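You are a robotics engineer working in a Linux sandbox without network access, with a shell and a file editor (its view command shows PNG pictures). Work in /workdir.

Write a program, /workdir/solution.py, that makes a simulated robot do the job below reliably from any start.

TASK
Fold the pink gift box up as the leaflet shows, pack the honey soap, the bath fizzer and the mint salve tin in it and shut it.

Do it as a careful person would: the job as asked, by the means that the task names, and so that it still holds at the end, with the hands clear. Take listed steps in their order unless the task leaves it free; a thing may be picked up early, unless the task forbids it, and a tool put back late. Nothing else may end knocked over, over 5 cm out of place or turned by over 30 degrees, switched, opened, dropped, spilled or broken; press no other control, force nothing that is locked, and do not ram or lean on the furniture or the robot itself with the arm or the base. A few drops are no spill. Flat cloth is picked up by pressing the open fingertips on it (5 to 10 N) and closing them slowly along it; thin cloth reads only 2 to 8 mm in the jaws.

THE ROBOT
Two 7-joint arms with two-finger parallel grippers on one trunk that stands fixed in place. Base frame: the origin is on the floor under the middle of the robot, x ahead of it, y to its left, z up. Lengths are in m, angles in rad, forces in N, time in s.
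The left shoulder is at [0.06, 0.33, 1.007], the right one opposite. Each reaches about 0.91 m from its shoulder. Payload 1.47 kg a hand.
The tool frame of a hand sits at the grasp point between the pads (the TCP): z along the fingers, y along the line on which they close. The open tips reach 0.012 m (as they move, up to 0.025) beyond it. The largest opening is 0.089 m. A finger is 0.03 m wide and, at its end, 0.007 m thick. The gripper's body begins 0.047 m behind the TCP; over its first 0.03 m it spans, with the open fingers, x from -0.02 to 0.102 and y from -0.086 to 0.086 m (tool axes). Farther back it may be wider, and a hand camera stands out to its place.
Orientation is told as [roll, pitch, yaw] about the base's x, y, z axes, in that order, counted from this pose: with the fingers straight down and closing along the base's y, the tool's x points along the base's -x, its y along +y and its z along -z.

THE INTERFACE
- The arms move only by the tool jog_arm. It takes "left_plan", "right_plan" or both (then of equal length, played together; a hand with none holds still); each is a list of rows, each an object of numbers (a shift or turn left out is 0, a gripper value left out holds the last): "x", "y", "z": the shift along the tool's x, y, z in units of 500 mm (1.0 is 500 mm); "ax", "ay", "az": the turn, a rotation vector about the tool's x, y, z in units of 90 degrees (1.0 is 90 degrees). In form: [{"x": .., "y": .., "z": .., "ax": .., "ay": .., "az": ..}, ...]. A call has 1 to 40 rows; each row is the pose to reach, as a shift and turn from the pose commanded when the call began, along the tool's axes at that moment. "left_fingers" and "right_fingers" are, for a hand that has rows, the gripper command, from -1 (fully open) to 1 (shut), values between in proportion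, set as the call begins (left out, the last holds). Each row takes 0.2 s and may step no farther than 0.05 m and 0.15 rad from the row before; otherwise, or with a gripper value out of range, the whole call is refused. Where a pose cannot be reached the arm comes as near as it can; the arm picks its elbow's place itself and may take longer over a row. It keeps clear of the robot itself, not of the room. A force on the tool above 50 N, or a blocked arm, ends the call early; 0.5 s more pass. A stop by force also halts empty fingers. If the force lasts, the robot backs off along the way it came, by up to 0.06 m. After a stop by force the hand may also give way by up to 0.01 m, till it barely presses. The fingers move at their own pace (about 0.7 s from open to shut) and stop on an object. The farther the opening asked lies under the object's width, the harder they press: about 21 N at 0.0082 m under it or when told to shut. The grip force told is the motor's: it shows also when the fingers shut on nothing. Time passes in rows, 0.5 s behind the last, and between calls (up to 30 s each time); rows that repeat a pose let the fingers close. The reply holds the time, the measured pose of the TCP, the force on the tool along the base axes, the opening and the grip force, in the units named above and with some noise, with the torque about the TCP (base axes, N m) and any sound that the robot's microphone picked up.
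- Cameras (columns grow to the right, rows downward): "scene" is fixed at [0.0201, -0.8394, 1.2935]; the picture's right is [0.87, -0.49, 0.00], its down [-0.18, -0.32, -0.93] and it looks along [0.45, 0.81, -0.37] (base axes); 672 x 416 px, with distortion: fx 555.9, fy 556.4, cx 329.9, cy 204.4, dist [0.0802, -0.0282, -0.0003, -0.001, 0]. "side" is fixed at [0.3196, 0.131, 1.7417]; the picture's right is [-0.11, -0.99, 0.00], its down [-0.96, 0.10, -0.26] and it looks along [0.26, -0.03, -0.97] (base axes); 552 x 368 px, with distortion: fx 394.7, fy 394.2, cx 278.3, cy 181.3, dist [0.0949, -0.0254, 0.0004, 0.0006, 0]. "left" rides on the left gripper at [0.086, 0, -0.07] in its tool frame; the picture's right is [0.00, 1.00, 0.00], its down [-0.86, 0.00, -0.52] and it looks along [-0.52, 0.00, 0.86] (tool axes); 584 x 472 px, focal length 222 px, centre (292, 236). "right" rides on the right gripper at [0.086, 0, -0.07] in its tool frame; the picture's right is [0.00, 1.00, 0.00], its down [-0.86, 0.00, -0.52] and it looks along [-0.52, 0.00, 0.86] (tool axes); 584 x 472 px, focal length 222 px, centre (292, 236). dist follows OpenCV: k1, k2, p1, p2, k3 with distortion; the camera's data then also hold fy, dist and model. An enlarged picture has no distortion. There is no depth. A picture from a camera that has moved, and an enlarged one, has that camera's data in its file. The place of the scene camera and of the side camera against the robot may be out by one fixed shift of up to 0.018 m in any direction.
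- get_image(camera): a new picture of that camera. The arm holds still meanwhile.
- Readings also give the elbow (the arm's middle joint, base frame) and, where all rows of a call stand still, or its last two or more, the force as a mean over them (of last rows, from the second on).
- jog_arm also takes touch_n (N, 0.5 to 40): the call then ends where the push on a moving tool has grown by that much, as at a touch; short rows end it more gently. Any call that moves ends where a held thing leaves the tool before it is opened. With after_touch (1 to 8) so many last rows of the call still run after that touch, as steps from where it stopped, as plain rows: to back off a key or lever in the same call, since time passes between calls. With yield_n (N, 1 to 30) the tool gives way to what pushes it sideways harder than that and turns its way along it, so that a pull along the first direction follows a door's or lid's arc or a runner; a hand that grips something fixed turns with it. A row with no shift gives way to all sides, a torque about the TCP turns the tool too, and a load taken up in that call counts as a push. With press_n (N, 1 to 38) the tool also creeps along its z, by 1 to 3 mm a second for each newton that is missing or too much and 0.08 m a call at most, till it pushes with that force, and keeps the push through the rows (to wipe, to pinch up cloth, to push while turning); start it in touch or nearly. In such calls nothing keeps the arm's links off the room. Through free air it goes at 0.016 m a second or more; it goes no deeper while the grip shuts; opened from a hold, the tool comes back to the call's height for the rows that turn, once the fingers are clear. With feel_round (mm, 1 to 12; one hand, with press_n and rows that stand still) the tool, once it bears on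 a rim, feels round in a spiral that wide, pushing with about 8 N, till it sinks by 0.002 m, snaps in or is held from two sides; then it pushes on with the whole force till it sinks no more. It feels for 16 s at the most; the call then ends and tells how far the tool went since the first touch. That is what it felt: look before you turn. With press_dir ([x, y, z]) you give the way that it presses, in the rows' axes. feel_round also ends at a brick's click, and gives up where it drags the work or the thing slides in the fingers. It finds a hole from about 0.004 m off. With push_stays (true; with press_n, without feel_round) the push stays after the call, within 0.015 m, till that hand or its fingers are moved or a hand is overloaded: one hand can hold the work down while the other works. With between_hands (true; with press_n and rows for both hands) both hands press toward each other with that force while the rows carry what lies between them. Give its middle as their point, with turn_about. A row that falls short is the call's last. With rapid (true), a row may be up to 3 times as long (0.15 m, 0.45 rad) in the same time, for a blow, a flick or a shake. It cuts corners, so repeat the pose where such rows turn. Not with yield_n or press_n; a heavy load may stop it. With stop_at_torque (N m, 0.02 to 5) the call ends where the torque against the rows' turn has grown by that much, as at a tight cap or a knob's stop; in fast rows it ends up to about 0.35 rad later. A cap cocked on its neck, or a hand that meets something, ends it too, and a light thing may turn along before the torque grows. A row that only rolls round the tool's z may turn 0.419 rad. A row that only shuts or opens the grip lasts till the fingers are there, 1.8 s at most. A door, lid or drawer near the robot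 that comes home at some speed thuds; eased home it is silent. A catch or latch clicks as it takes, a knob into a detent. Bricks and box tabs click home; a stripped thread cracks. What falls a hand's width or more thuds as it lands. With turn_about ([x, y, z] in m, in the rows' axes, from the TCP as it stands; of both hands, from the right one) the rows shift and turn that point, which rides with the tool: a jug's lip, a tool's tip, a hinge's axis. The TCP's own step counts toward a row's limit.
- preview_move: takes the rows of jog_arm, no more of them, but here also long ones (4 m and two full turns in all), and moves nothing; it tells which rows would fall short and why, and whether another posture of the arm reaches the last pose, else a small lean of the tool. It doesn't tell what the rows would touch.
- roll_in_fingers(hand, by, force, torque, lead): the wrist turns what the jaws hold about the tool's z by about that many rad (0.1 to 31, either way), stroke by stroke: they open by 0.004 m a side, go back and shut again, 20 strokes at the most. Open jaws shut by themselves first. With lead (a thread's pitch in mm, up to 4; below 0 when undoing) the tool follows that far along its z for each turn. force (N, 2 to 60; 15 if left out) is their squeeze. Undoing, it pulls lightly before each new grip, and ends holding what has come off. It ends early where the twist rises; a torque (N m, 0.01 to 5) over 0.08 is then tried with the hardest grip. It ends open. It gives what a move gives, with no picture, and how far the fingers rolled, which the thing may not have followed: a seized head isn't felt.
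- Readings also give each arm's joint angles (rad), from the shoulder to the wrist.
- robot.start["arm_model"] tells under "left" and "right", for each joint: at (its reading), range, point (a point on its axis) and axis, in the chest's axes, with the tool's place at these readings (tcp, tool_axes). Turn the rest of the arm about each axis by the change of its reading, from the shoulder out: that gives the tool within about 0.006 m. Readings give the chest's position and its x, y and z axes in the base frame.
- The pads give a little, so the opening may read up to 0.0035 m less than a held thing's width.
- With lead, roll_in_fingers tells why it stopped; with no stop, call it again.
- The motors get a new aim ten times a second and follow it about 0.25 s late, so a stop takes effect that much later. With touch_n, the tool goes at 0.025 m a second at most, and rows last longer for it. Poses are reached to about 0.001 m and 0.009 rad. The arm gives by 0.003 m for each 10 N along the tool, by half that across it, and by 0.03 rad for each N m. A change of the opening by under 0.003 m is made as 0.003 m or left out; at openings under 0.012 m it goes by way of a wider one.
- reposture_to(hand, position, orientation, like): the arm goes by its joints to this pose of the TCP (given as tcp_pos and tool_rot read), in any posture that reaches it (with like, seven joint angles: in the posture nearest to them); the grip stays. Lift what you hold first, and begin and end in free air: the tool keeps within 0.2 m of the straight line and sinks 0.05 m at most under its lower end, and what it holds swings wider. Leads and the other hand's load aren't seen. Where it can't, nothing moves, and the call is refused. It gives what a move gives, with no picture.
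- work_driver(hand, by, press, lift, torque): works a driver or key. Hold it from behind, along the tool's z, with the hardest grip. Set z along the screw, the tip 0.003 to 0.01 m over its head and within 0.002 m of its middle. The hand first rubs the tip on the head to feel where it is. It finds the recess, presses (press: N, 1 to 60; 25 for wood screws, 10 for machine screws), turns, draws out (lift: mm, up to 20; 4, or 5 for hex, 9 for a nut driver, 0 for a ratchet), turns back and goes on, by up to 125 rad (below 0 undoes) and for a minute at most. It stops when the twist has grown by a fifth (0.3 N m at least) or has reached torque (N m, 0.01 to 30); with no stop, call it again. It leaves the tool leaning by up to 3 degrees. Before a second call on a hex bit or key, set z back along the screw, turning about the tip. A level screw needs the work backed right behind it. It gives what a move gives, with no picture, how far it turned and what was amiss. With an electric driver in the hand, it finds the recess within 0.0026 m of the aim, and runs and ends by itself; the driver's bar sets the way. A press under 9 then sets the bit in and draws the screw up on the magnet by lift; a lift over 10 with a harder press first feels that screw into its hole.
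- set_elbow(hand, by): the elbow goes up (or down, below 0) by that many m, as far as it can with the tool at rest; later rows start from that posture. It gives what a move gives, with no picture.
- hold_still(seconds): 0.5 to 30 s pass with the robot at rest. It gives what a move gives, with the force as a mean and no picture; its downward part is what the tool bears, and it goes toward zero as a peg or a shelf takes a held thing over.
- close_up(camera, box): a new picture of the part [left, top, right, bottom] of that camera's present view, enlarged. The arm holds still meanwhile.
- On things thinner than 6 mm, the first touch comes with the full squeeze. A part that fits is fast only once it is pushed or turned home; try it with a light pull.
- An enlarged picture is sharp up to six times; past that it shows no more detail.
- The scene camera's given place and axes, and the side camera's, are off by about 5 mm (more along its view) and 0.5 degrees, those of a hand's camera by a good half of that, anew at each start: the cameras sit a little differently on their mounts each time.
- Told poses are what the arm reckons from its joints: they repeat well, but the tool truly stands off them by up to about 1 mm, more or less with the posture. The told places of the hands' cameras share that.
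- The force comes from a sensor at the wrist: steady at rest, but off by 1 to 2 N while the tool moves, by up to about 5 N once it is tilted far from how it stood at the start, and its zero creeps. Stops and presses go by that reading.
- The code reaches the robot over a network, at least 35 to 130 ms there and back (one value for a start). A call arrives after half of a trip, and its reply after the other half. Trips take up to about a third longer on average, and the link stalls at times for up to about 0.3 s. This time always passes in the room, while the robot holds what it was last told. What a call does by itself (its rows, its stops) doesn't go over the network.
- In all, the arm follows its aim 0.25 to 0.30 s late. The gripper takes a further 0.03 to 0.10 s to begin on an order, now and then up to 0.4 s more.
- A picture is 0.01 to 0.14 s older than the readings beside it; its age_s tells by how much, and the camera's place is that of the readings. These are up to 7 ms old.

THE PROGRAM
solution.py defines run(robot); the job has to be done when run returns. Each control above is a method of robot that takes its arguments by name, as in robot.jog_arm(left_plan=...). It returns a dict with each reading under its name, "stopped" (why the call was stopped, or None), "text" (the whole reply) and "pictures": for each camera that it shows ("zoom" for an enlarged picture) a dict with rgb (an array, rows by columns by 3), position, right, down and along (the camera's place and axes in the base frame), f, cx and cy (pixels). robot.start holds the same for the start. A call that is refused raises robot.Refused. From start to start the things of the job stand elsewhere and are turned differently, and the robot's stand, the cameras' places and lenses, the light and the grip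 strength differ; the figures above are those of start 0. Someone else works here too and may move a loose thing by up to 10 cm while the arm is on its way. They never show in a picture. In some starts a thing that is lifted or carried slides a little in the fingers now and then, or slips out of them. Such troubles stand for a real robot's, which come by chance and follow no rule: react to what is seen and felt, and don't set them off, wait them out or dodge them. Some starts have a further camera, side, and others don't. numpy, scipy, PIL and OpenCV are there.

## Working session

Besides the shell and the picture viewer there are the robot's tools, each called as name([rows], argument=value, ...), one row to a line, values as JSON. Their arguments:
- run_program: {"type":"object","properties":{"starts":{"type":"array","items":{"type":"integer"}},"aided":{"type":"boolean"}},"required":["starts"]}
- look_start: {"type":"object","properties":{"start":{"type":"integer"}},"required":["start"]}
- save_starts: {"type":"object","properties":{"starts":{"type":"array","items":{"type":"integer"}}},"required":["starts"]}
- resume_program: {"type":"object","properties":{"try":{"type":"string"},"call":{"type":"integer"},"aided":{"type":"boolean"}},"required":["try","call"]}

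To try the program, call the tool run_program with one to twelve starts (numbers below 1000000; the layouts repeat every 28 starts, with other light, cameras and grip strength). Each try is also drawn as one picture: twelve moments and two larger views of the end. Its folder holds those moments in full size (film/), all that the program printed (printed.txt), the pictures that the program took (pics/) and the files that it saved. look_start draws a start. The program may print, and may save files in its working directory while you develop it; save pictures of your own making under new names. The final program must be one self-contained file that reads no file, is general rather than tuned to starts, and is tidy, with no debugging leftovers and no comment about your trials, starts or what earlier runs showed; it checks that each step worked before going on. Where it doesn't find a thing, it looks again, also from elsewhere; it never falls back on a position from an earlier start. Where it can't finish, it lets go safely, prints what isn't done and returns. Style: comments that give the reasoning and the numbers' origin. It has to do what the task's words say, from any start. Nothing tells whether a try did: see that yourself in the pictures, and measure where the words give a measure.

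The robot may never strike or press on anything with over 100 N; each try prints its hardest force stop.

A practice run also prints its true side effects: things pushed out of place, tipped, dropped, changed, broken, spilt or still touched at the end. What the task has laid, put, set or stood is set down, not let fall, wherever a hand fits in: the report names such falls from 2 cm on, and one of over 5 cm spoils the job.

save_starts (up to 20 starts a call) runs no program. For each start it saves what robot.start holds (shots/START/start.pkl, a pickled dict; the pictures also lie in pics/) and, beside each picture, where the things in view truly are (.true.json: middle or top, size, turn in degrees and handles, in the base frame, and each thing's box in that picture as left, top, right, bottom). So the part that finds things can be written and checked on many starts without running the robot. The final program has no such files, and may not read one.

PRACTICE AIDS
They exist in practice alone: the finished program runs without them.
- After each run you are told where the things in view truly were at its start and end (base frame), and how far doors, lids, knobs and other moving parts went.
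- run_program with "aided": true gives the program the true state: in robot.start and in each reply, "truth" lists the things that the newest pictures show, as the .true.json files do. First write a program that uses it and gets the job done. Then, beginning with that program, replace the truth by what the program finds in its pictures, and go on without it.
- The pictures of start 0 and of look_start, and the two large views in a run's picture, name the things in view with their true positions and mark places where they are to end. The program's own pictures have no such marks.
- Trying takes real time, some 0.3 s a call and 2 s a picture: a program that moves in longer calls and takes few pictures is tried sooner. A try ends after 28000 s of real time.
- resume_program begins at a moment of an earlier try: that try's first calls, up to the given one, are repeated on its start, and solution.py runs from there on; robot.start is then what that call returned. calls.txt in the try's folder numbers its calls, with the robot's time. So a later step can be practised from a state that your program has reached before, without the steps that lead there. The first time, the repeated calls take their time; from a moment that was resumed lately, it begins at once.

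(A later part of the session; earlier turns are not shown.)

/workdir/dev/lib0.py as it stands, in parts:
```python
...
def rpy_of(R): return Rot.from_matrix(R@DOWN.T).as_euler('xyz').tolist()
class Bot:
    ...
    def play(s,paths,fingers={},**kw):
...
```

```bash
cd /workdir; ls runs/004_start27/pics; cat runs/004_start27/calls.txt | cut -c1-200; python3 -c "
import pickle
for s in range(28):
    st=pickle.load(open(f'shots/{s}/start.pkl','rb')); print(s,st['left_joint angles'],st['right_joint angles'],st['left_tool_rot'])
"
```

```text
000_left.json
000_left.png
000_right.json
000_right.png
000_scene.json
000_scene.png
000_side.json
000_side.png
002_left.json
002_left.png
003_zoom.json
003_zoom.png
004_zoom.json
004_zoom.png
005_zoom.json
005_zoom.png
009_left.json
009_left.png
010_zoom.json
010_zoom.png
012_left.json
012_left.png
013_zoom.json
013_zoom.png
016_left.json
016_left.png
017_zoom.json
017_zoom.png
021_left.json
021_left.png
022_zoom.json
022_zoom.png
024_left.json
024_left.png
025_zoom.json
025_zoom.png
028_left.json
028_left.png
029_zoom.json
029_zoom.png
1 2.1 s jog_arm
2 2.2 s get_image
3 2.4 s close_up
4 2.6 s close_up
5 2.7 s close_up
6 5.8 s jog_arm
7 7.5 s jog_arm
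8 7.7 s get_image
9 7.8 s close_up
10 10.0 s jog_arm
11 10.1 s get_image
12 10.2 s close_up
13 12.3 s jog_arm
14 12.5 s get_image
15 12.6 s close_up
16 17.7 s jog_arm
17 19.4 s jog_arm
18 19.5 s get_image
19 19.7 s close_up
20 21.8 s jog_arm
21 21.9 s get_image
22 22.1 s close_up
23 24.2 s jog_arm
24 24.3 s get_image
25 24.5 s close_up
0 [-1.646, -0.304, 1.328, 2.075, 0.321, 1.161, 2.683] [0.651, -0.141, 0.063, 1.93, 0.009, 1.353, -2.429] [0.0, -0.002, 0.0]
1 [0.819, -0.243, -0.143, 2.039, -0.035, 1.344, -2.454] [1.335, -0.686, -0.742, 2.107, -0.442, 1.574, -2.424] [-0.002, 0.0, 0.0]
2 [0.623, -0.468, -0.283, 2.185, -0.127, 1.408, -2.752] [1.438, -0.433, -0.878, 2.14, -0.34, 1.304, -2.44] [0.0, 0.0, 0.0]
3 [1.456, -0.592, -1.058, 2.129, -0.52, 1.36, -2.543] [1.454, -0.36, -0.915, 2.18, -0.302, 1.203, -2.457] [0.0, -0.002, 0.0]
4 [0.66, -0.351, -0.258, 2.066, -0.089, 1.415, -2.71] [0.698, -0.127, -0.194, 2.058, -0.026, 1.21, -2.625] [0.0, 0.0, 0.0]
5 [0.634, -0.438, -0.276, 2.147, -0.117, 1.419, -2.742] [1.323, -0.262, -1.004, 2.11, -0.237, 1.183, -2.716] [0.0, 0.0, 0.0]
6 [1.873, -0.745, -1.417, 1.784, -0.737, 1.515, -2.581] [-0.834, -0.271, 0.157, 2.012, 0.045, 1.398, 2.454] [0.0, 0.0, 0.0]
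7 [1.607, -0.487, -1.203, 2.124, -0.483, 1.244, -2.527] [-1.033, 0.653, 1.532, 1.73, -0.661, 1.422, -2.538] [0.004, -0.002, -0.002]
8 [1.068, -0.426, -0.4, 2.103, -0.161, 1.436, -2.414] [1.466, -0.44, -0.852, 1.99, -0.328, 1.459, -2.438] [0.0, 0.002, 0.004]
9 [1.21, -0.522, -0.679, 2.075, -0.319, 1.492, -2.517] [0.222, 0.051, 0.258, 1.752, -0.014, 1.339, -2.656] [0.0, 0.002, 0.0]
10 [0.56, -0.607, -0.291, 2.246, -0.166, 1.485, -2.808] [0.929, -0.164, -0.424, 2.096, -0.072, 1.196, -2.608] [0.0, 0.001, 0.0]
11 [-1.637, -0.311, 1.299, 1.962, 0.314, 1.278, 2.695] [0.269, 0.056, 0.248, 1.653, -0.016, 1.436, -2.623] [-0.002, -0.003, -0.002]
12 [1.29, -0.312, -0.86, 2.059, -0.244, 1.299, -2.621] [1.419, -0.501, -0.855, 2.152, -0.379, 1.346, -2.429] [0.0, 0.002, 0.0]
13 [1.152, -0.387, -0.782, 1.99, -0.269, 1.435, -2.697] [0.443, -0.079, 0.07, 2.098, 0.007, 1.124, -2.632] [-0.004, -0.002, 0.0]
14 [0.487, -0.096, 0.033, 1.95, 0.003, 1.288, -2.621] [1.253, -0.819, -0.7, 2.213, -0.49, 1.611, -2.435] [0.0, 0.0, 0.0]
15 [0.74, -0.18, -0.251, 2.033, -0.045, 1.283, -2.635] [1.344, -0.677, -0.745, 2.105, -0.44, 1.567, -2.423] [0.0, 0.0, 0.0]
16 [0.691, -0.246, -0.236, 1.981, -0.058, 1.401, -2.67] [1.791, -0.452, -1.513, 1.934, -0.475, 1.269, -2.704] [0.0, 0.0, -0.002]
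17 [1.045, -0.571, -0.578, 2.135, -0.302, 1.506, -2.581] [-0.866, -0.279, 0.283, 2.072, 0.079, 1.34, 2.531] [0.004, 0.002, -0.003]
18 [0.972, -0.188, -0.452, 1.965, -0.082, 1.346, -2.597] [1.297, -0.756, -0.716, 2.15, -0.469, 1.604, -2.424] [-0.002, 0.0, 0.0]
19 [0.482, -0.08, 0.035, 2.091, 0.003, 1.131, -2.627] [1.436, -0.506, -0.841, 2.075, -0.375, 1.431, -2.424] [0.0, 0.0, 0.0]
20 [0.654, -0.389, -0.281, 2.187, -0.106, 1.333, -2.719] [1.4, -0.557, -0.808, 2.086, -0.394, 1.47, -2.424] [0.0, 0.002, 0.002]
21 [1.522, -0.529, -1.094, 2.072, -0.478, 1.36, -2.541] [1.454, -0.34, -0.901, 2.138, -0.281, 1.234, -2.464] [0.002, 0.0, 0.0]
22 [0.504, -0.028, 0.063, 1.843, 0.002, 1.326, -2.573] [1.466, -0.237, -1.196, 2.094, -0.244, 1.148, -2.759] [0.0, 0.0, 0.002]
23 [0.639, -0.419, -0.272, 2.14, -0.112, 1.41, -2.738] [1.456, -0.461, -0.841, 2.004, -0.34, 1.464, -2.435] [0.0, 0.002, -0.004]
24 [0.696, -0.152, -0.218, 2.161, -0.037, 1.129, -2.646] [1.306, -0.714, -0.757, 2.211, -0.468, 1.499, -2.419] [0.0, 0.0, -0.002]
25 [0.648, -0.412, -0.278, 2.162, -0.112, 1.377, -2.73] [0.695, -0.119, -0.199, 2.135, -0.026, 1.122, -2.632] [-0.002, -0.002, -0.002]
26 [0.7, -0.187, -0.223, 2.075, -0.044, 1.248, -2.648] [1.384, -0.62, -0.778, 2.072, -0.419, 1.543, -2.421] [0.0, 0.0, 0.002]
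27 [1.368, -0.461, -0.967, 2.169, -0.391, 1.274, -2.562] [1.388, -0.616, -0.778, 2.068, -0.419, 1.545, -2.423] [0.0, 0.005, 0.003]
```

View /workdir/runs/004_start27/film.png

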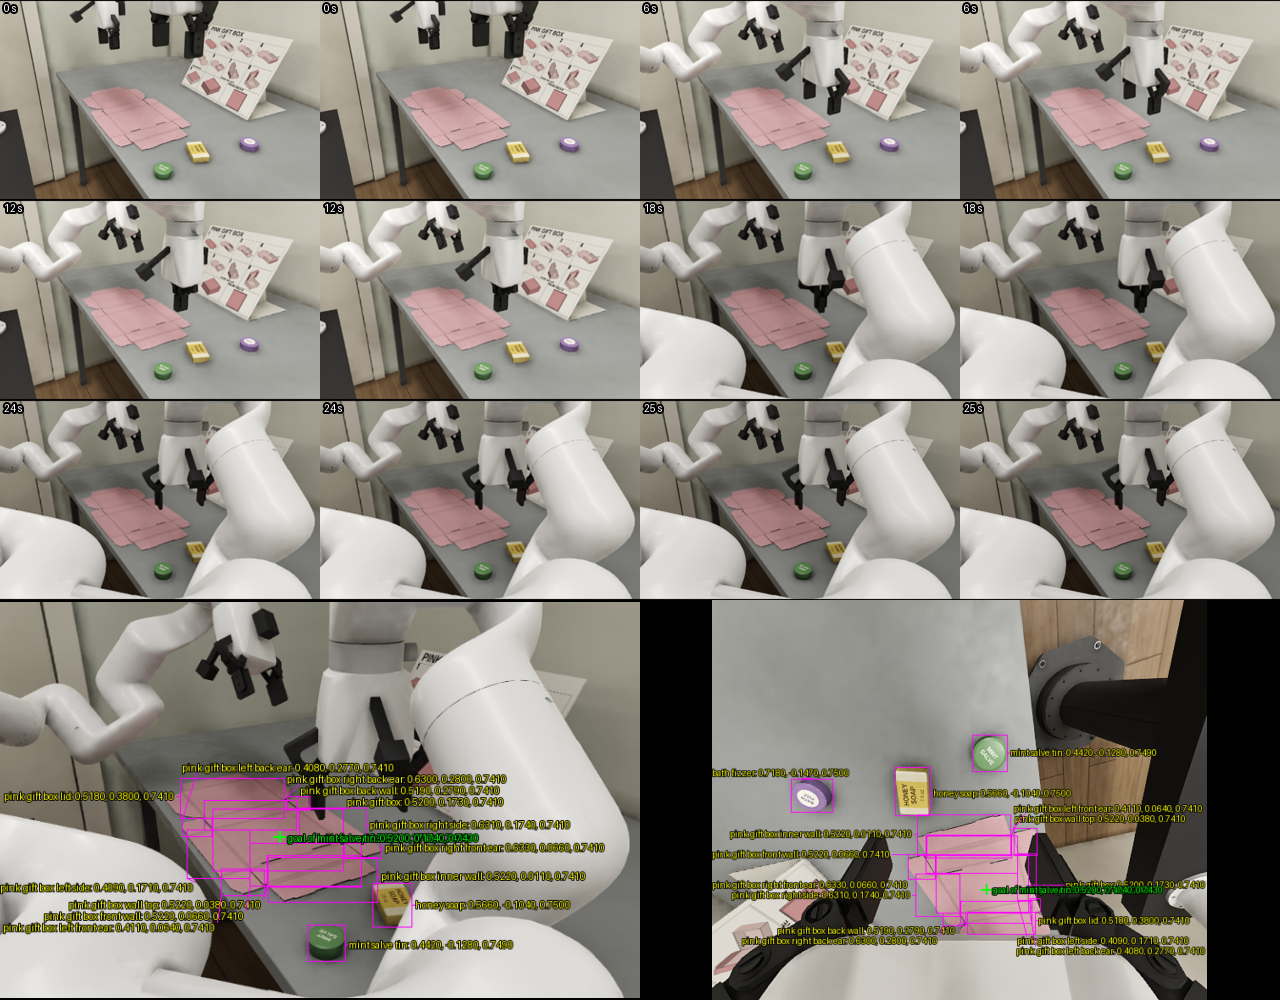

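```bash
cd /workdir; cat > dev/vis.py <<'E'
import json, numpy as np, cv2
def load(path):
    c=json.load(open(path+'.json')); 
    for k in ('position','right','down','along'): c[k]=np.array(c[k])
    c['bgr']=cv2.imread(path+'.png'); return c
def project(c,P):
    d=np.asarray(P)-c['position']; z=d@c['along']; x=d@c['right']/z; y=d@c['down']/z
    if 'dist' in c and c['dist'] is not None:
        k1,k2,p1,p2,k3=c['dist']; r2=x*x+y*y; g=1+k1*r2+k2*r2*r2+k3*r2**3
        x,y=x*g+2*p1*x*y+p2*(r2+2*x*x), y*g+p1*(r2+2*y*y)+2*p2*x*y
    return np.stack([c['cx']+c['f']*x,c['cy']+c.get('fy',c['f'])*y],-1)
def ortho(c,o,u,v,ur,vr,res):
    U,V=np.meshgrid(np.arange(ur[0],ur[1],res),np.arange(vr[0],vr[1],res))
    P=o+U[...,None]*u+V[...,None]*v
    q=project(c,P).astype(np.float32)
    return cv2.remap(c['bgr'],q[...,0]-0.5,q[...,1]-0.5,cv2.INTER_CUBIC)
E
python3 - <<'E'
import sys; sys.path.insert(0,'dev')
from vis import *
a=np.radians(1); u=np.array([np.cos(a),np.sin(a),0]); v=np.array([-np.sin(a),np.cos(a),0])
out=None
for n in ('002_left','003_zoom','005_zoom','004_zoom'):
    c=load('runs/004_start27/pics/'+n)
    im=ortho(c,np.array([0.52,0.173,0.7425]),v,u,(-0.22,0.36),(-0.16,0.16),0.0003)
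    if out is None: out=im
    else:
        m=cv2.erode((im.min(2)>0).astype(np.uint8),np.ones((9,9)))>0; out[m]=im[m]
cv2.imwrite('dev/blank.png',out)
ims=[cv2.resize(cv2.imread(f'runs/004_start27/pics/{n}_zoom.png'),(600,600)) for n in ('010','013','017','022','025','029')]
cv2.imwrite('dev/grip.png',np.vstack([np.hstack(ims[:3]),np.hstack(ims[3:])]))
E
```

```text
(no output)
```

View /workdir/dev/blank.png

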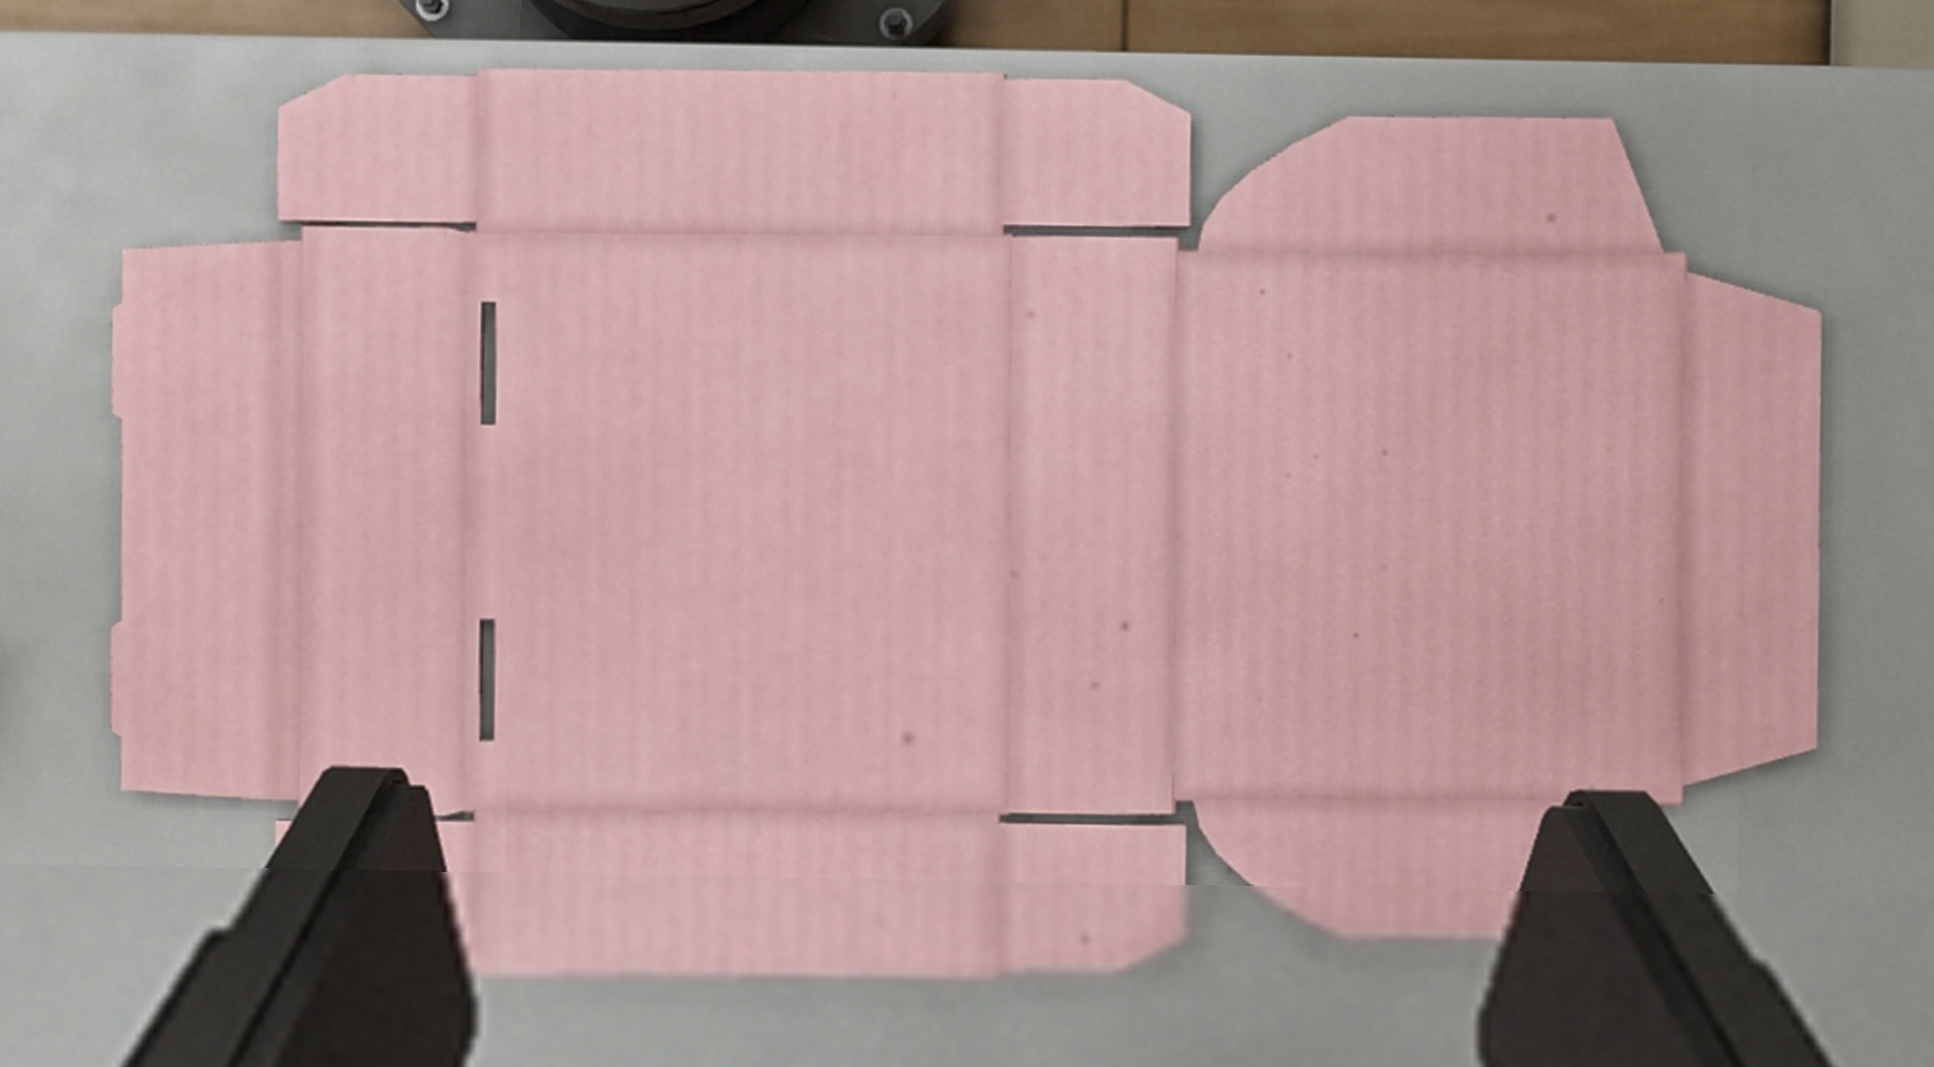

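View /workdir/dev/grip.png

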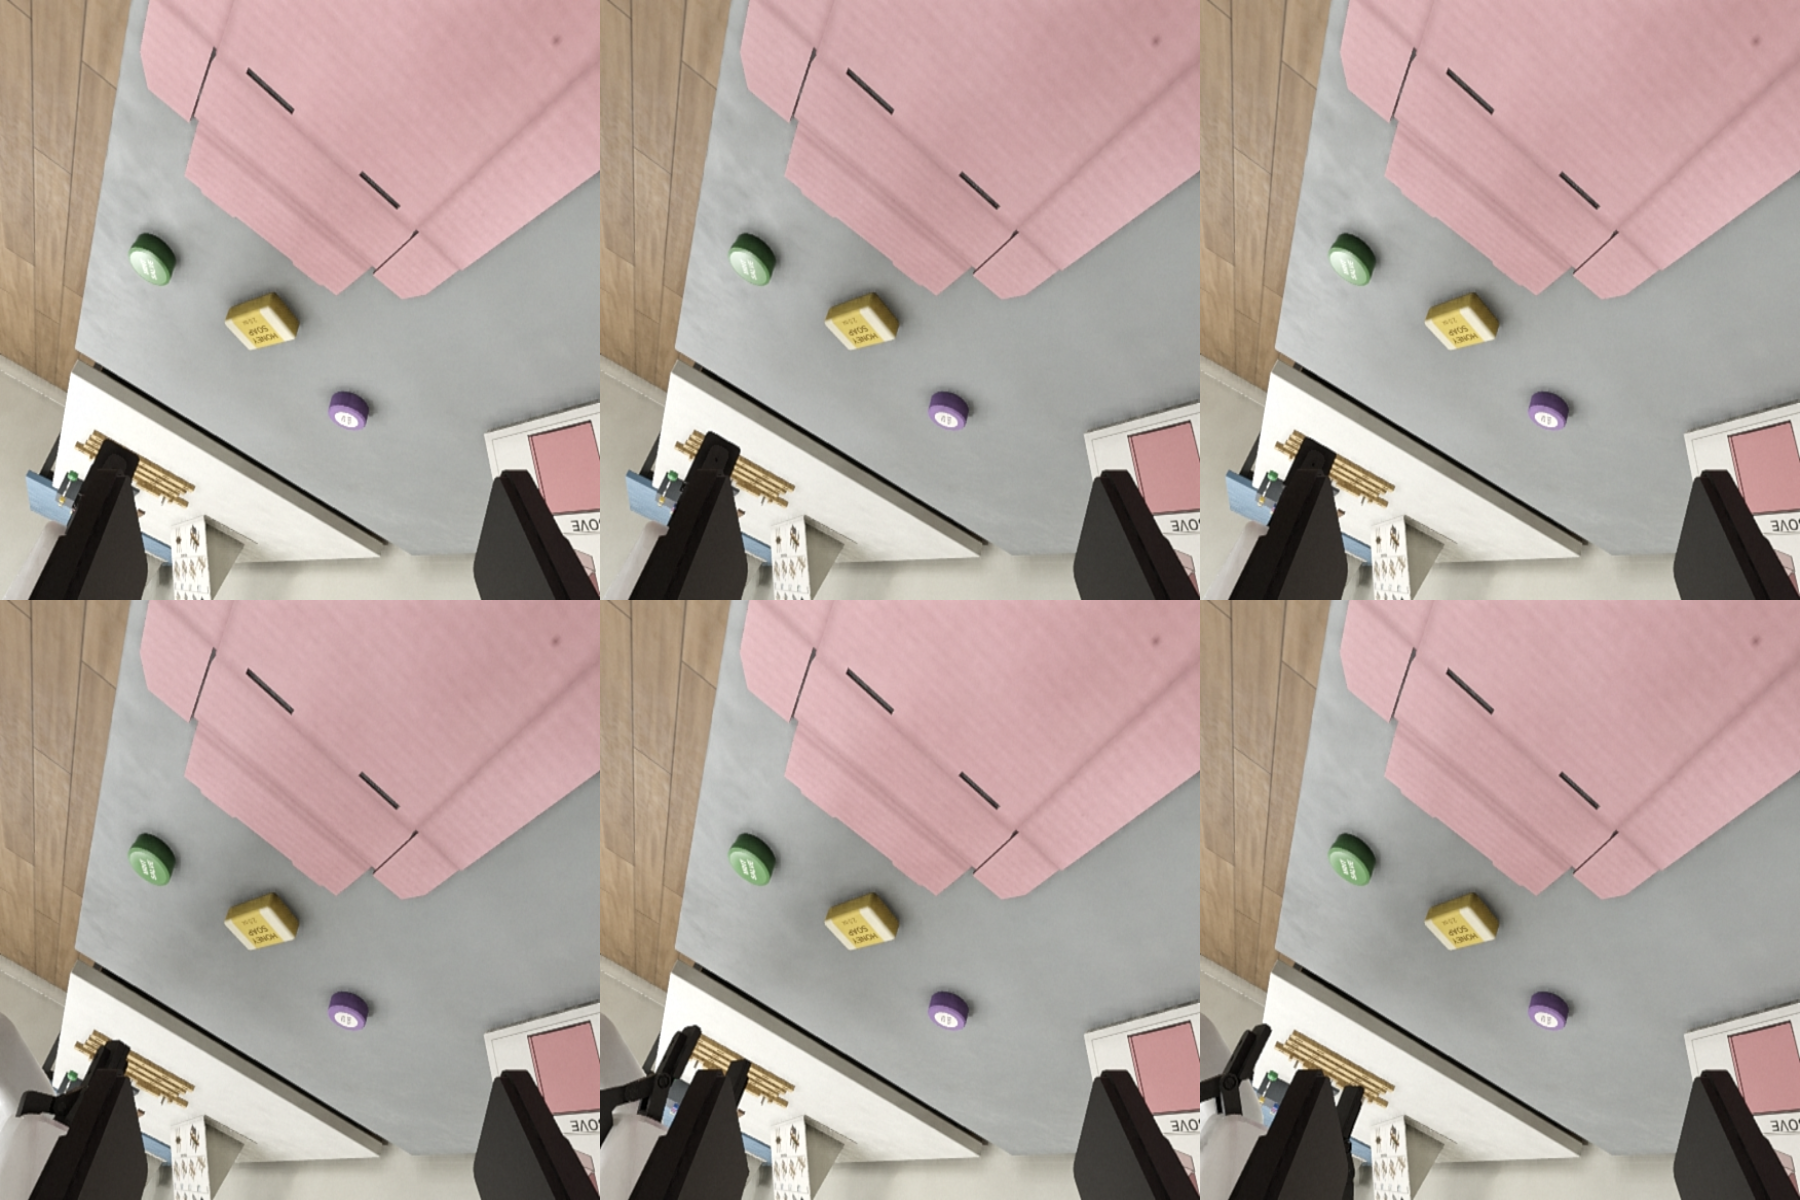

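```bash
cd /workdir; cat > dev/kin.py <<'E'
class Arm:
    def __init__(s,model,chest,axes):
        A=np.array(axes,float).T
        s.at=np.array(model['at']); s.lo,s.hi=np.array(model['range']).T
        s.pt=np.array(model['point'])@A.T+chest; s.ax=np.array(model['axis'])@A.T
        s.ax/=np.linalg.norm(s.ax,axis=1)[:,None]
        s.tcp=A@np.array(model['tcp'])+chest
        s.R=Rot.from_matrix(A@np.array(model['tool_axes']).T).as_matrix()
        s.K=[np.cross(np.eye(3),a) for a in s.ax]
        s.K2=[k@k for k in s.K]
    def fk(s,q):
        R=np.eye(3); t=np.zeros(3); P=np.empty((7,3)); A=np.empty((7,3)); d=q-s.at
        for i in range(7):
            P[i]=R@s.pt[i]+t; A[i]=R@s.ax[i]
            R=R@(np.eye(3)+np.sin(d[i])*s.K[i]+(1-np.cos(d[i]))*s.K2[i]); t=P[i]-R@s.pt[i]
        return R@s.tcp+t,R@s.R,P,A
    def ik(s,p,R,q0,rest=None,n=60):
        q=np.array(q0,float); w=np.array([.3,1,3,.3,1,.3,.1])
        for it in range(n):
            pp,RR,P,A=s.fk(q)
            e=np.r_[p-pp,0.3*cv2.Rodrigues(R@RR.T)[0].ravel()]
            J=np.vstack([np.cross(A,pp-P).T,0.3*A.T])
            Ji=J.T@np.linalg.inv(J@J.T+1e-4*np.eye(6))
            dq=Ji@e
            if rest is not None and it<n-12:
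                g=-0.2*w*(q-rest); dq+=g-Ji@(J@g)
            elif np.linalg.norm(e)<1e-4: break
            m=np.abs(dq).max()
            q=np.clip(q+dq*min(1,0.4/max(m,1e-9)),s.lo+0.03,s.hi-0.03)
        return q,np.linalg.norm(e)
REST=np.array([0.3,0.1,0.,1.7,0.,1.4,0.])
def best_posture(arm,p,R):
    best=None
    for q7 in (-2,0,2):
        for q1 in (-0.3,0.7):
            q0=REST.copy(); q0[6]=q7; q0[0]=q1
            q,e=arm.ik(np.array(p),R,q0,REST)
            c=1e3*e+np.sum(np.array([.3,1,3,.3,1,.3,.1])*(q-REST)**2)
            if best is None or c<best[0]: best=(c,q,e)
    return best[1],best[2]
def make_arms(st):
    return {h:Arm(st['arm_model'][h],np.array(st['chest position']),st['chest axes']) for h in ('left','right')}
def repost(b,h,p,R):
    q,e=best_posture(b.arms[h],p,R)
    b.last=b.r.reposture_to(hand=h,position=[float(x) for x in p],orientation=rpy_of(R),like=q.tolist())
    b.cmd[h]=(np.array(p,float),R)
    print('repost',h,q,round(e,4),'->',b.last[h+'_joint angles'],b.last['stopped'],np.array(b.last[h+'_tcp_pos'])-p, b.last['time'])
def tool(z,x):
    z=np.array(z,float); z/=np.linalg.norm(z); x=np.array(x,float); x=x-z*(x@z); x/=np.linalg.norm(x)
    return np.column_stack([x,np.cross(z,x),z])
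E
cat > dev/e2.py <<'E'
import time
def run(robot):
    b=Bot(robot); b.arms=make_arms(robot.start)
    Rl=tool([0.52,0,-0.856],[1,0,0])
    repost(b,'left',[0.52,0.16,1.12],Rl)
    for k,Rr in enumerate((tool([0,1,0],[0,0,1]),tool([0,1,0],[1,0,0]))):
        repost(b,'right',[0.55,0.12,0.93],Rr)
        for f in (-1,0,1):
            r=b.play({'right':[b.cmd['right']]*5},{'right':f}); print(r['right_width'],r['right_tcp_pos'],r['right_tool_rot'])
            robot.close_up(camera='left',box=[270,130,500,315])
            if f!=0: robot.close_up(camera='left',box=[280,170,400,270])
    print(r['text'])
E
cat dev/lib0.py dev/kin.py dev/e2.py > solution.py
```

```text
(no output)
```

run_program(starts=[27])

```text
start 27: the program ran to its end; ended at 25 s after 19 calls; force stops 0; side effects: none; picture: runs/005_start27/film.png
truly, at the start (base frame, m): pink gift box middle [0.52, 0.173, 0.741], turned 1.0 degrees; honey soap middle [0.566, -0.104, 0.75], turned -111.0 degrees; pink gift box inside top [0.52, 0.174, 0.743], turned 1.0 degrees; bath fizzer middle [0.718, -0.147, 0.75], turned -57.0 degrees; mint salve tin middle [0.442, -0.128, 0.749], turned 114.0 degrees; pink gift box left back ear middle [0.408, 0.277, 0.741], turned to 0.0 degrees (shut 90.0, open 0.0); pink gift box left side middle [0.409, 0.171, 0.741], turned to 0.0 degrees (shut 90.0, open 0.0); pink gift box back wall middle [0.519, 0.279, 0.741], turned to -0.0 degrees (shut 90.0, open 0.0); pink gift box left lid wing middle [0.417, 0.382, 0.741], turned to 0.0 degrees (shut 90.0, open 0.0); pink gift box lid middle [0.518, 0.38, 0.741], turned to 0.0 degrees (shut 90.0, open 0.0); pink gift box left front ear middle [0.411, 0.064, 0.741], turned to -0.0 degrees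 (shut 90.0, open 0.0); pink gift box front wall middle [0.522, 0.066, 0.741], turned to -0.0 degrees (shut 90.0, open 0.0); pink gift box right back ear middle [0.63, 0.28, 0.741], turned to 0.0 degrees (shut 90.0, open 0.0); pink gift box right side middle [0.631, 0.174, 0.741], turned to 0.0 degrees (shut 90.0, open 0.0); pink gift box wall top middle [0.522, 0.038, 0.741], turned to -0.0 degrees (shut 90.0, open 0.0); pink gift box right lid wing middle [0.618, 0.384, 0.741], turned to 0.0 degrees (shut 90.0, open 0.0)
truly, at the end (base frame, m): pink gift box middle [0.52, 0.173, 0.741], turned 1.0 degrees; honey soap middle [0.566, -0.104, 0.75], turned -111.0 degrees; pink gift box inside top [0.52, 0.174, 0.743], turned 1.0 degrees; bath fizzer middle [0.718, -0.147, 0.75], turned -57.0 degrees; mint salve tin middle [0.442, -0.128, 0.749], turned 114.0 degrees; pink gift box front wall middle [0.522, 0.066, 0.741], turned to -0.0 degrees (shut 90.0, open 0.0); pink gift box wall top middle [0.522, 0.038, 0.741], turned to -0.0 degrees (shut 90.0, open 0.0); pink gift box right side middle [0.631, 0.174, 0.741], turned to 0.0 degrees (shut 90.0, open 0.0); pink gift box right front ear middle [0.633, 0.066, 0.741], turned to -0.0 degrees (shut 90.0, open 0.0); pink gift box inner wall middle [0.522, 0.011, 0.741], turned to 0.0 degrees (shut 90.0, open 0.0); pink gift box left side middle [0.409, 0.171, 0.741], turned to 0.0 degrees (shut 90.0, open 0.0); pink gift box left front ear middle [0.411, 0.064, 0.741], turned to -0.0 degrees (shut 90.0, open 0.0); pink gift box back wall middle [0.519, 0.279, 0.741], turned to -0.0 degrees (shut 90.0, open 0.0); pink gift box right back ear middle [0.63, 0.28, 0.741], turned to 0.0 degrees (shut 90.0, open 0.0);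 pink gift box left back ear middle [0.408, 0.277, 0.741], turned to 0.0 degrees (shut 90.0, open 0.0); pink gift box lid middle [0.518, 0.38, 0.741], turned to 0.0 degrees (shut 90.0, open 0.0)
truly, parts that move: pink gift box left back ear turns from 90 (shut) to 0 (open) degrees: 0 at the start, 0 to 0 on the way, 0 at the end; pink gift box left side turns from 90 (shut) to 0 (open) degrees: 0 at the start, 0 to 0 on the way, 0 at the end; pink gift box back wall turns from 90 (shut) to 0 (open) degrees: -0 at the start, -0 to -0 on the way, -0 at the end; pink gift box left lid wing turns from 90 (shut) to 0 (open) degrees: 0 at the start, 0 to 0 on the way, 0 at the end; pink gift box lid turns from 90 (shut) to 0 (open) degrees: 0 at the start, 0 to 0 on the way, 0 at the end; pink gift box left front ear turns from 90 (shut) to 0 (open) degrees: -0 at the start, -0 to -0 on the way, -0 at the end; pink gift box front wall turns from 90 (shut) to 0 (open) degrees: -0 at the start, -0 to -0 on the way, -0 at the end; pink gift box right back ear turns from 90 (shut) to 0 (open) degrees: 0 at the start, 0 to 0 on the way, 0 at the end
repost left [ 0.375  -0.3314  0.0509  2.1353 -0.2678  0.8513  0.5546] 0.0001 -> [0.4, -0.333, 0.03, 2.138, -0.276, 0.85, 0.559] None [-0.0003  0.0003 -0.0005] 4.4
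solution.py:97: UserWarning: Gimbal lock detected. Setting third angle to zero since it is not possible to uniquely determine all angles.
  repost(b,'right',[0.55,0.12,0.93],Rr)
repost right [ 0.2744  0.6452  0.1861  1.8299  1.8477  1.2282 -2.539 ] 0.0 -> [0.267, 0.646, 0.194, 1.827, 1.84, 1.225, -2.534] None [ 0.0002 -0.0002  0.    ] 7.9
0.0889 [0.5498, 0.1199, 0.9302] [-0.087, 1.569, -1.653]
0.0446 [0.5498, 0.1199, 0.9302] [-0.084, 1.569, -1.651]
0.0 [0.5499, 0.1198, 0.9302] [-0.073, 1.569, -1.639]
repost right [ 0.2705  0.6454  0.191   1.83    1.846   1.226  -0.9687] 0.0 -> [0.253, 0.646, 0.211, 1.831, 1.838, 1.216, -0.97] None [-0.0002 -0.0003  0.    ] 17.3
0.0889 [0.5498, 0.1197, 0.9302] [-1.569, 0.002, -3.142]
0.0439 [0.5499, 0.1197, 0.9302] [-1.569, 0.002, -3.142]
0.0 [0.5499, 0.1197, 0.9302] [-1.569, 0.002, -3.142]
time: 24.2
left_tcp_pos: [0.5196, 0.1604, 1.1195]
left_tool_rot: [0.002, 0.546, 3.14]
left_contact_force: [-0.2, -0.1, -0.5]
left_mean force: [-0.12, 0.07, -0.32]
left_moment: [0.01, -0.07, 0.0]
left_width: 0.0889
left_grasp_force: 0.1
left_joint angles: [0.4, -0.333, 0.028, 2.138, -0.276, 0.85, 0.559]
left_elbow: [0.017, 0.3469, 1.301]
right_tcp_pos: [0.5499, 0.1197, 0.9302]
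right_tool_rot: [-1.569, 0.002, -3.142]
right_contact_force: [-1.0, -0.7, 0.8]
right_mean force: [-0.99, -0.76, 0.86]
right_moment: [-0.12, 0.01, -0.14]
right_width: 0.0
right_grasp_force: 22.4
right_joint angles: [0.253, 0.646, 0.211, 1.831, 1.838, 1.216, -0.972]
right_elbow: [0.2679, -0.2649, 1.21]
right joints allow a turn about the tool's z of: [4.014, -2.094]
chest position: [0.0001, -0.0001, 1.0072]
chest axes: [[1.0, 0.0, 0.0], [0.0, 1.0, 0.0], [0.0, 0.0, 1.0]]
```

```bash
cd /workdir; python3 - <<'E'
import cv2,glob,numpy as np
f=sorted(glob.glob('runs/005_start27/pics/*zoom*.png')); print(f)
ims=[cv2.resize(cv2.imread(x),(480,390)) for x in f]+[np.zeros((390,480,3),np.uint8)]*2
cv2.imwrite('dev/t.png',np.vstack([np.hstack(ims[i:i+4]) for i in (0,4,8)]))
E
```

```text
['runs/005_start27/pics/005_zoom.png', 'runs/005_start27/pics/006_zoom.png', 'runs/005_start27/pics/008_zoom.png', 'runs/005_start27/pics/011_zoom.png', 'runs/005_start27/pics/012_zoom.png', 'runs/005_start27/pics/016_zoom.png', 'runs/005_start27/pics/017_zoom.png', 'runs/005_start27/pics/019_zoom.png', 'runs/005_start27/pics/021_zoom.png', 'runs/005_start27/pics/022_zoom.png']
```

View /workdir/dev/t.png

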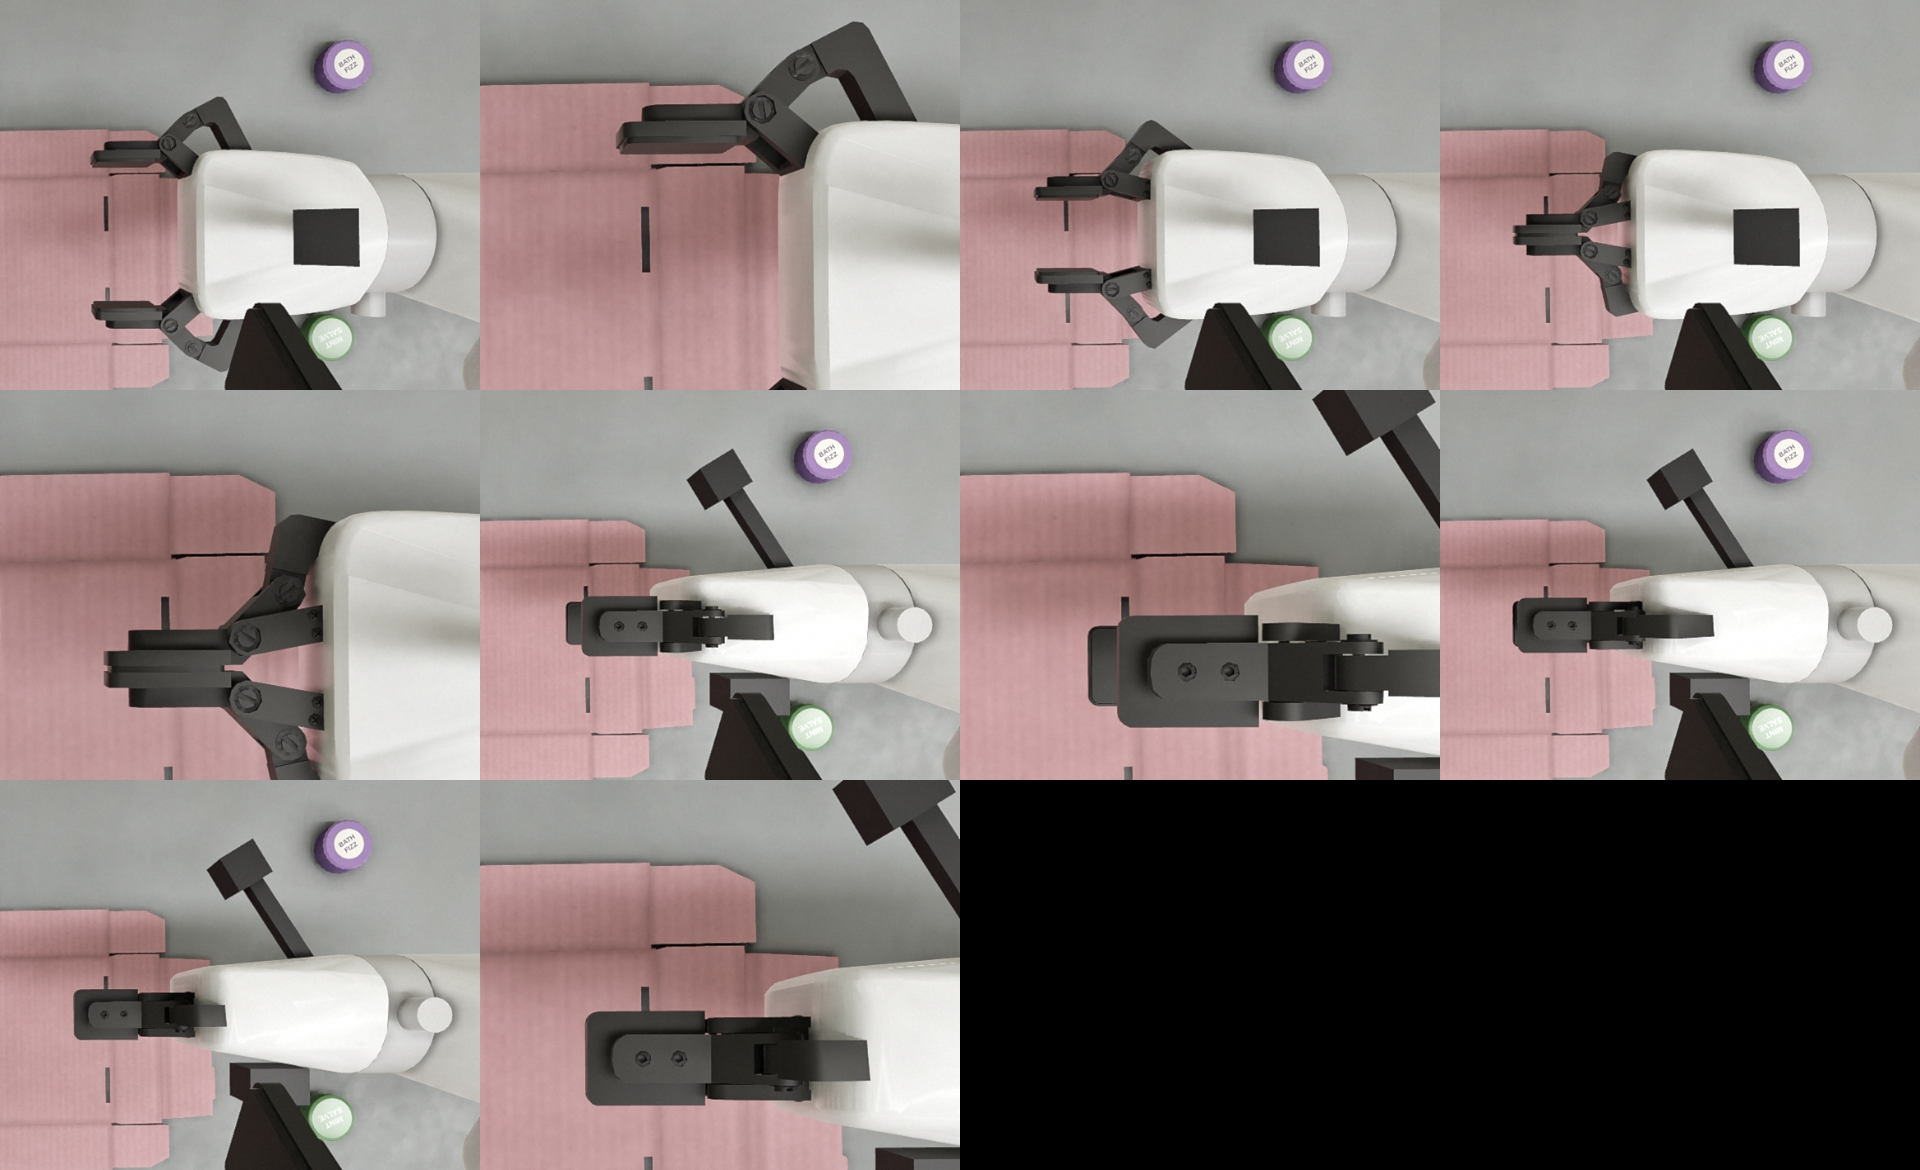

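```bash
cd /workdir; python3 - <<'E'
import sys; sys.path.insert(0,'dev')
from vis import *
def grid(im,ur,vr,res):
    for a in np.arange(ur[0],ur[1],0.01):
        x=int(round((a-ur[0])/res)); cv2.line(im,(x,0),(x,im.shape[0]),(0,200,0) if abs(a)>1e-6 else (0,0,255),1); cv2.putText(im,str(int(round(a*1000))),(x+1,10),0,0.33,(255,0,0))
    for a in np.arange(vr[0],vr[1],0.01):
        y=int(round((a-vr[0])/res)); cv2.line(im,(0,y),(im.shape[1],y),(0,200,0) if abs(a)>1e-6 else (0,0,255),1); cv2.putText(im,str(int(round(a*1000))),(0,y-1),0,0.33,(255,0,0))
    return im
o=np.array([0.5499,0.1198,0.9302]); out=[]
for n,u,v,vr,dz in (('005',[0,1,0],[-1,0,0],(-0.09,0.11),0.008),('011',[0,1,0],[-1,0,0],(-0.09,0.11),0.008),('016',[0,1,0],[1,0,0],(-0.09,0.11),0),('021',[0,1,0],[1,0,0],(-0.09,0.11),0)):
    c=load(f'runs/005_start27/pics/{n}_zoom'); ur=(-0.19,0.04)
    im=ortho(c,o+[0,0,dz],np.array(u),np.array(v),ur,vr,0.00025); im=(255*(im/255.)**0.6).astype(np.uint8)
    out.append(grid(im,ur,vr,0.00025))
cv2.imwrite('dev/t.png',np.vstack([np.hstack(out[:2]),np.hstack(out[2:])]))
E
```

```text
(no output)
```

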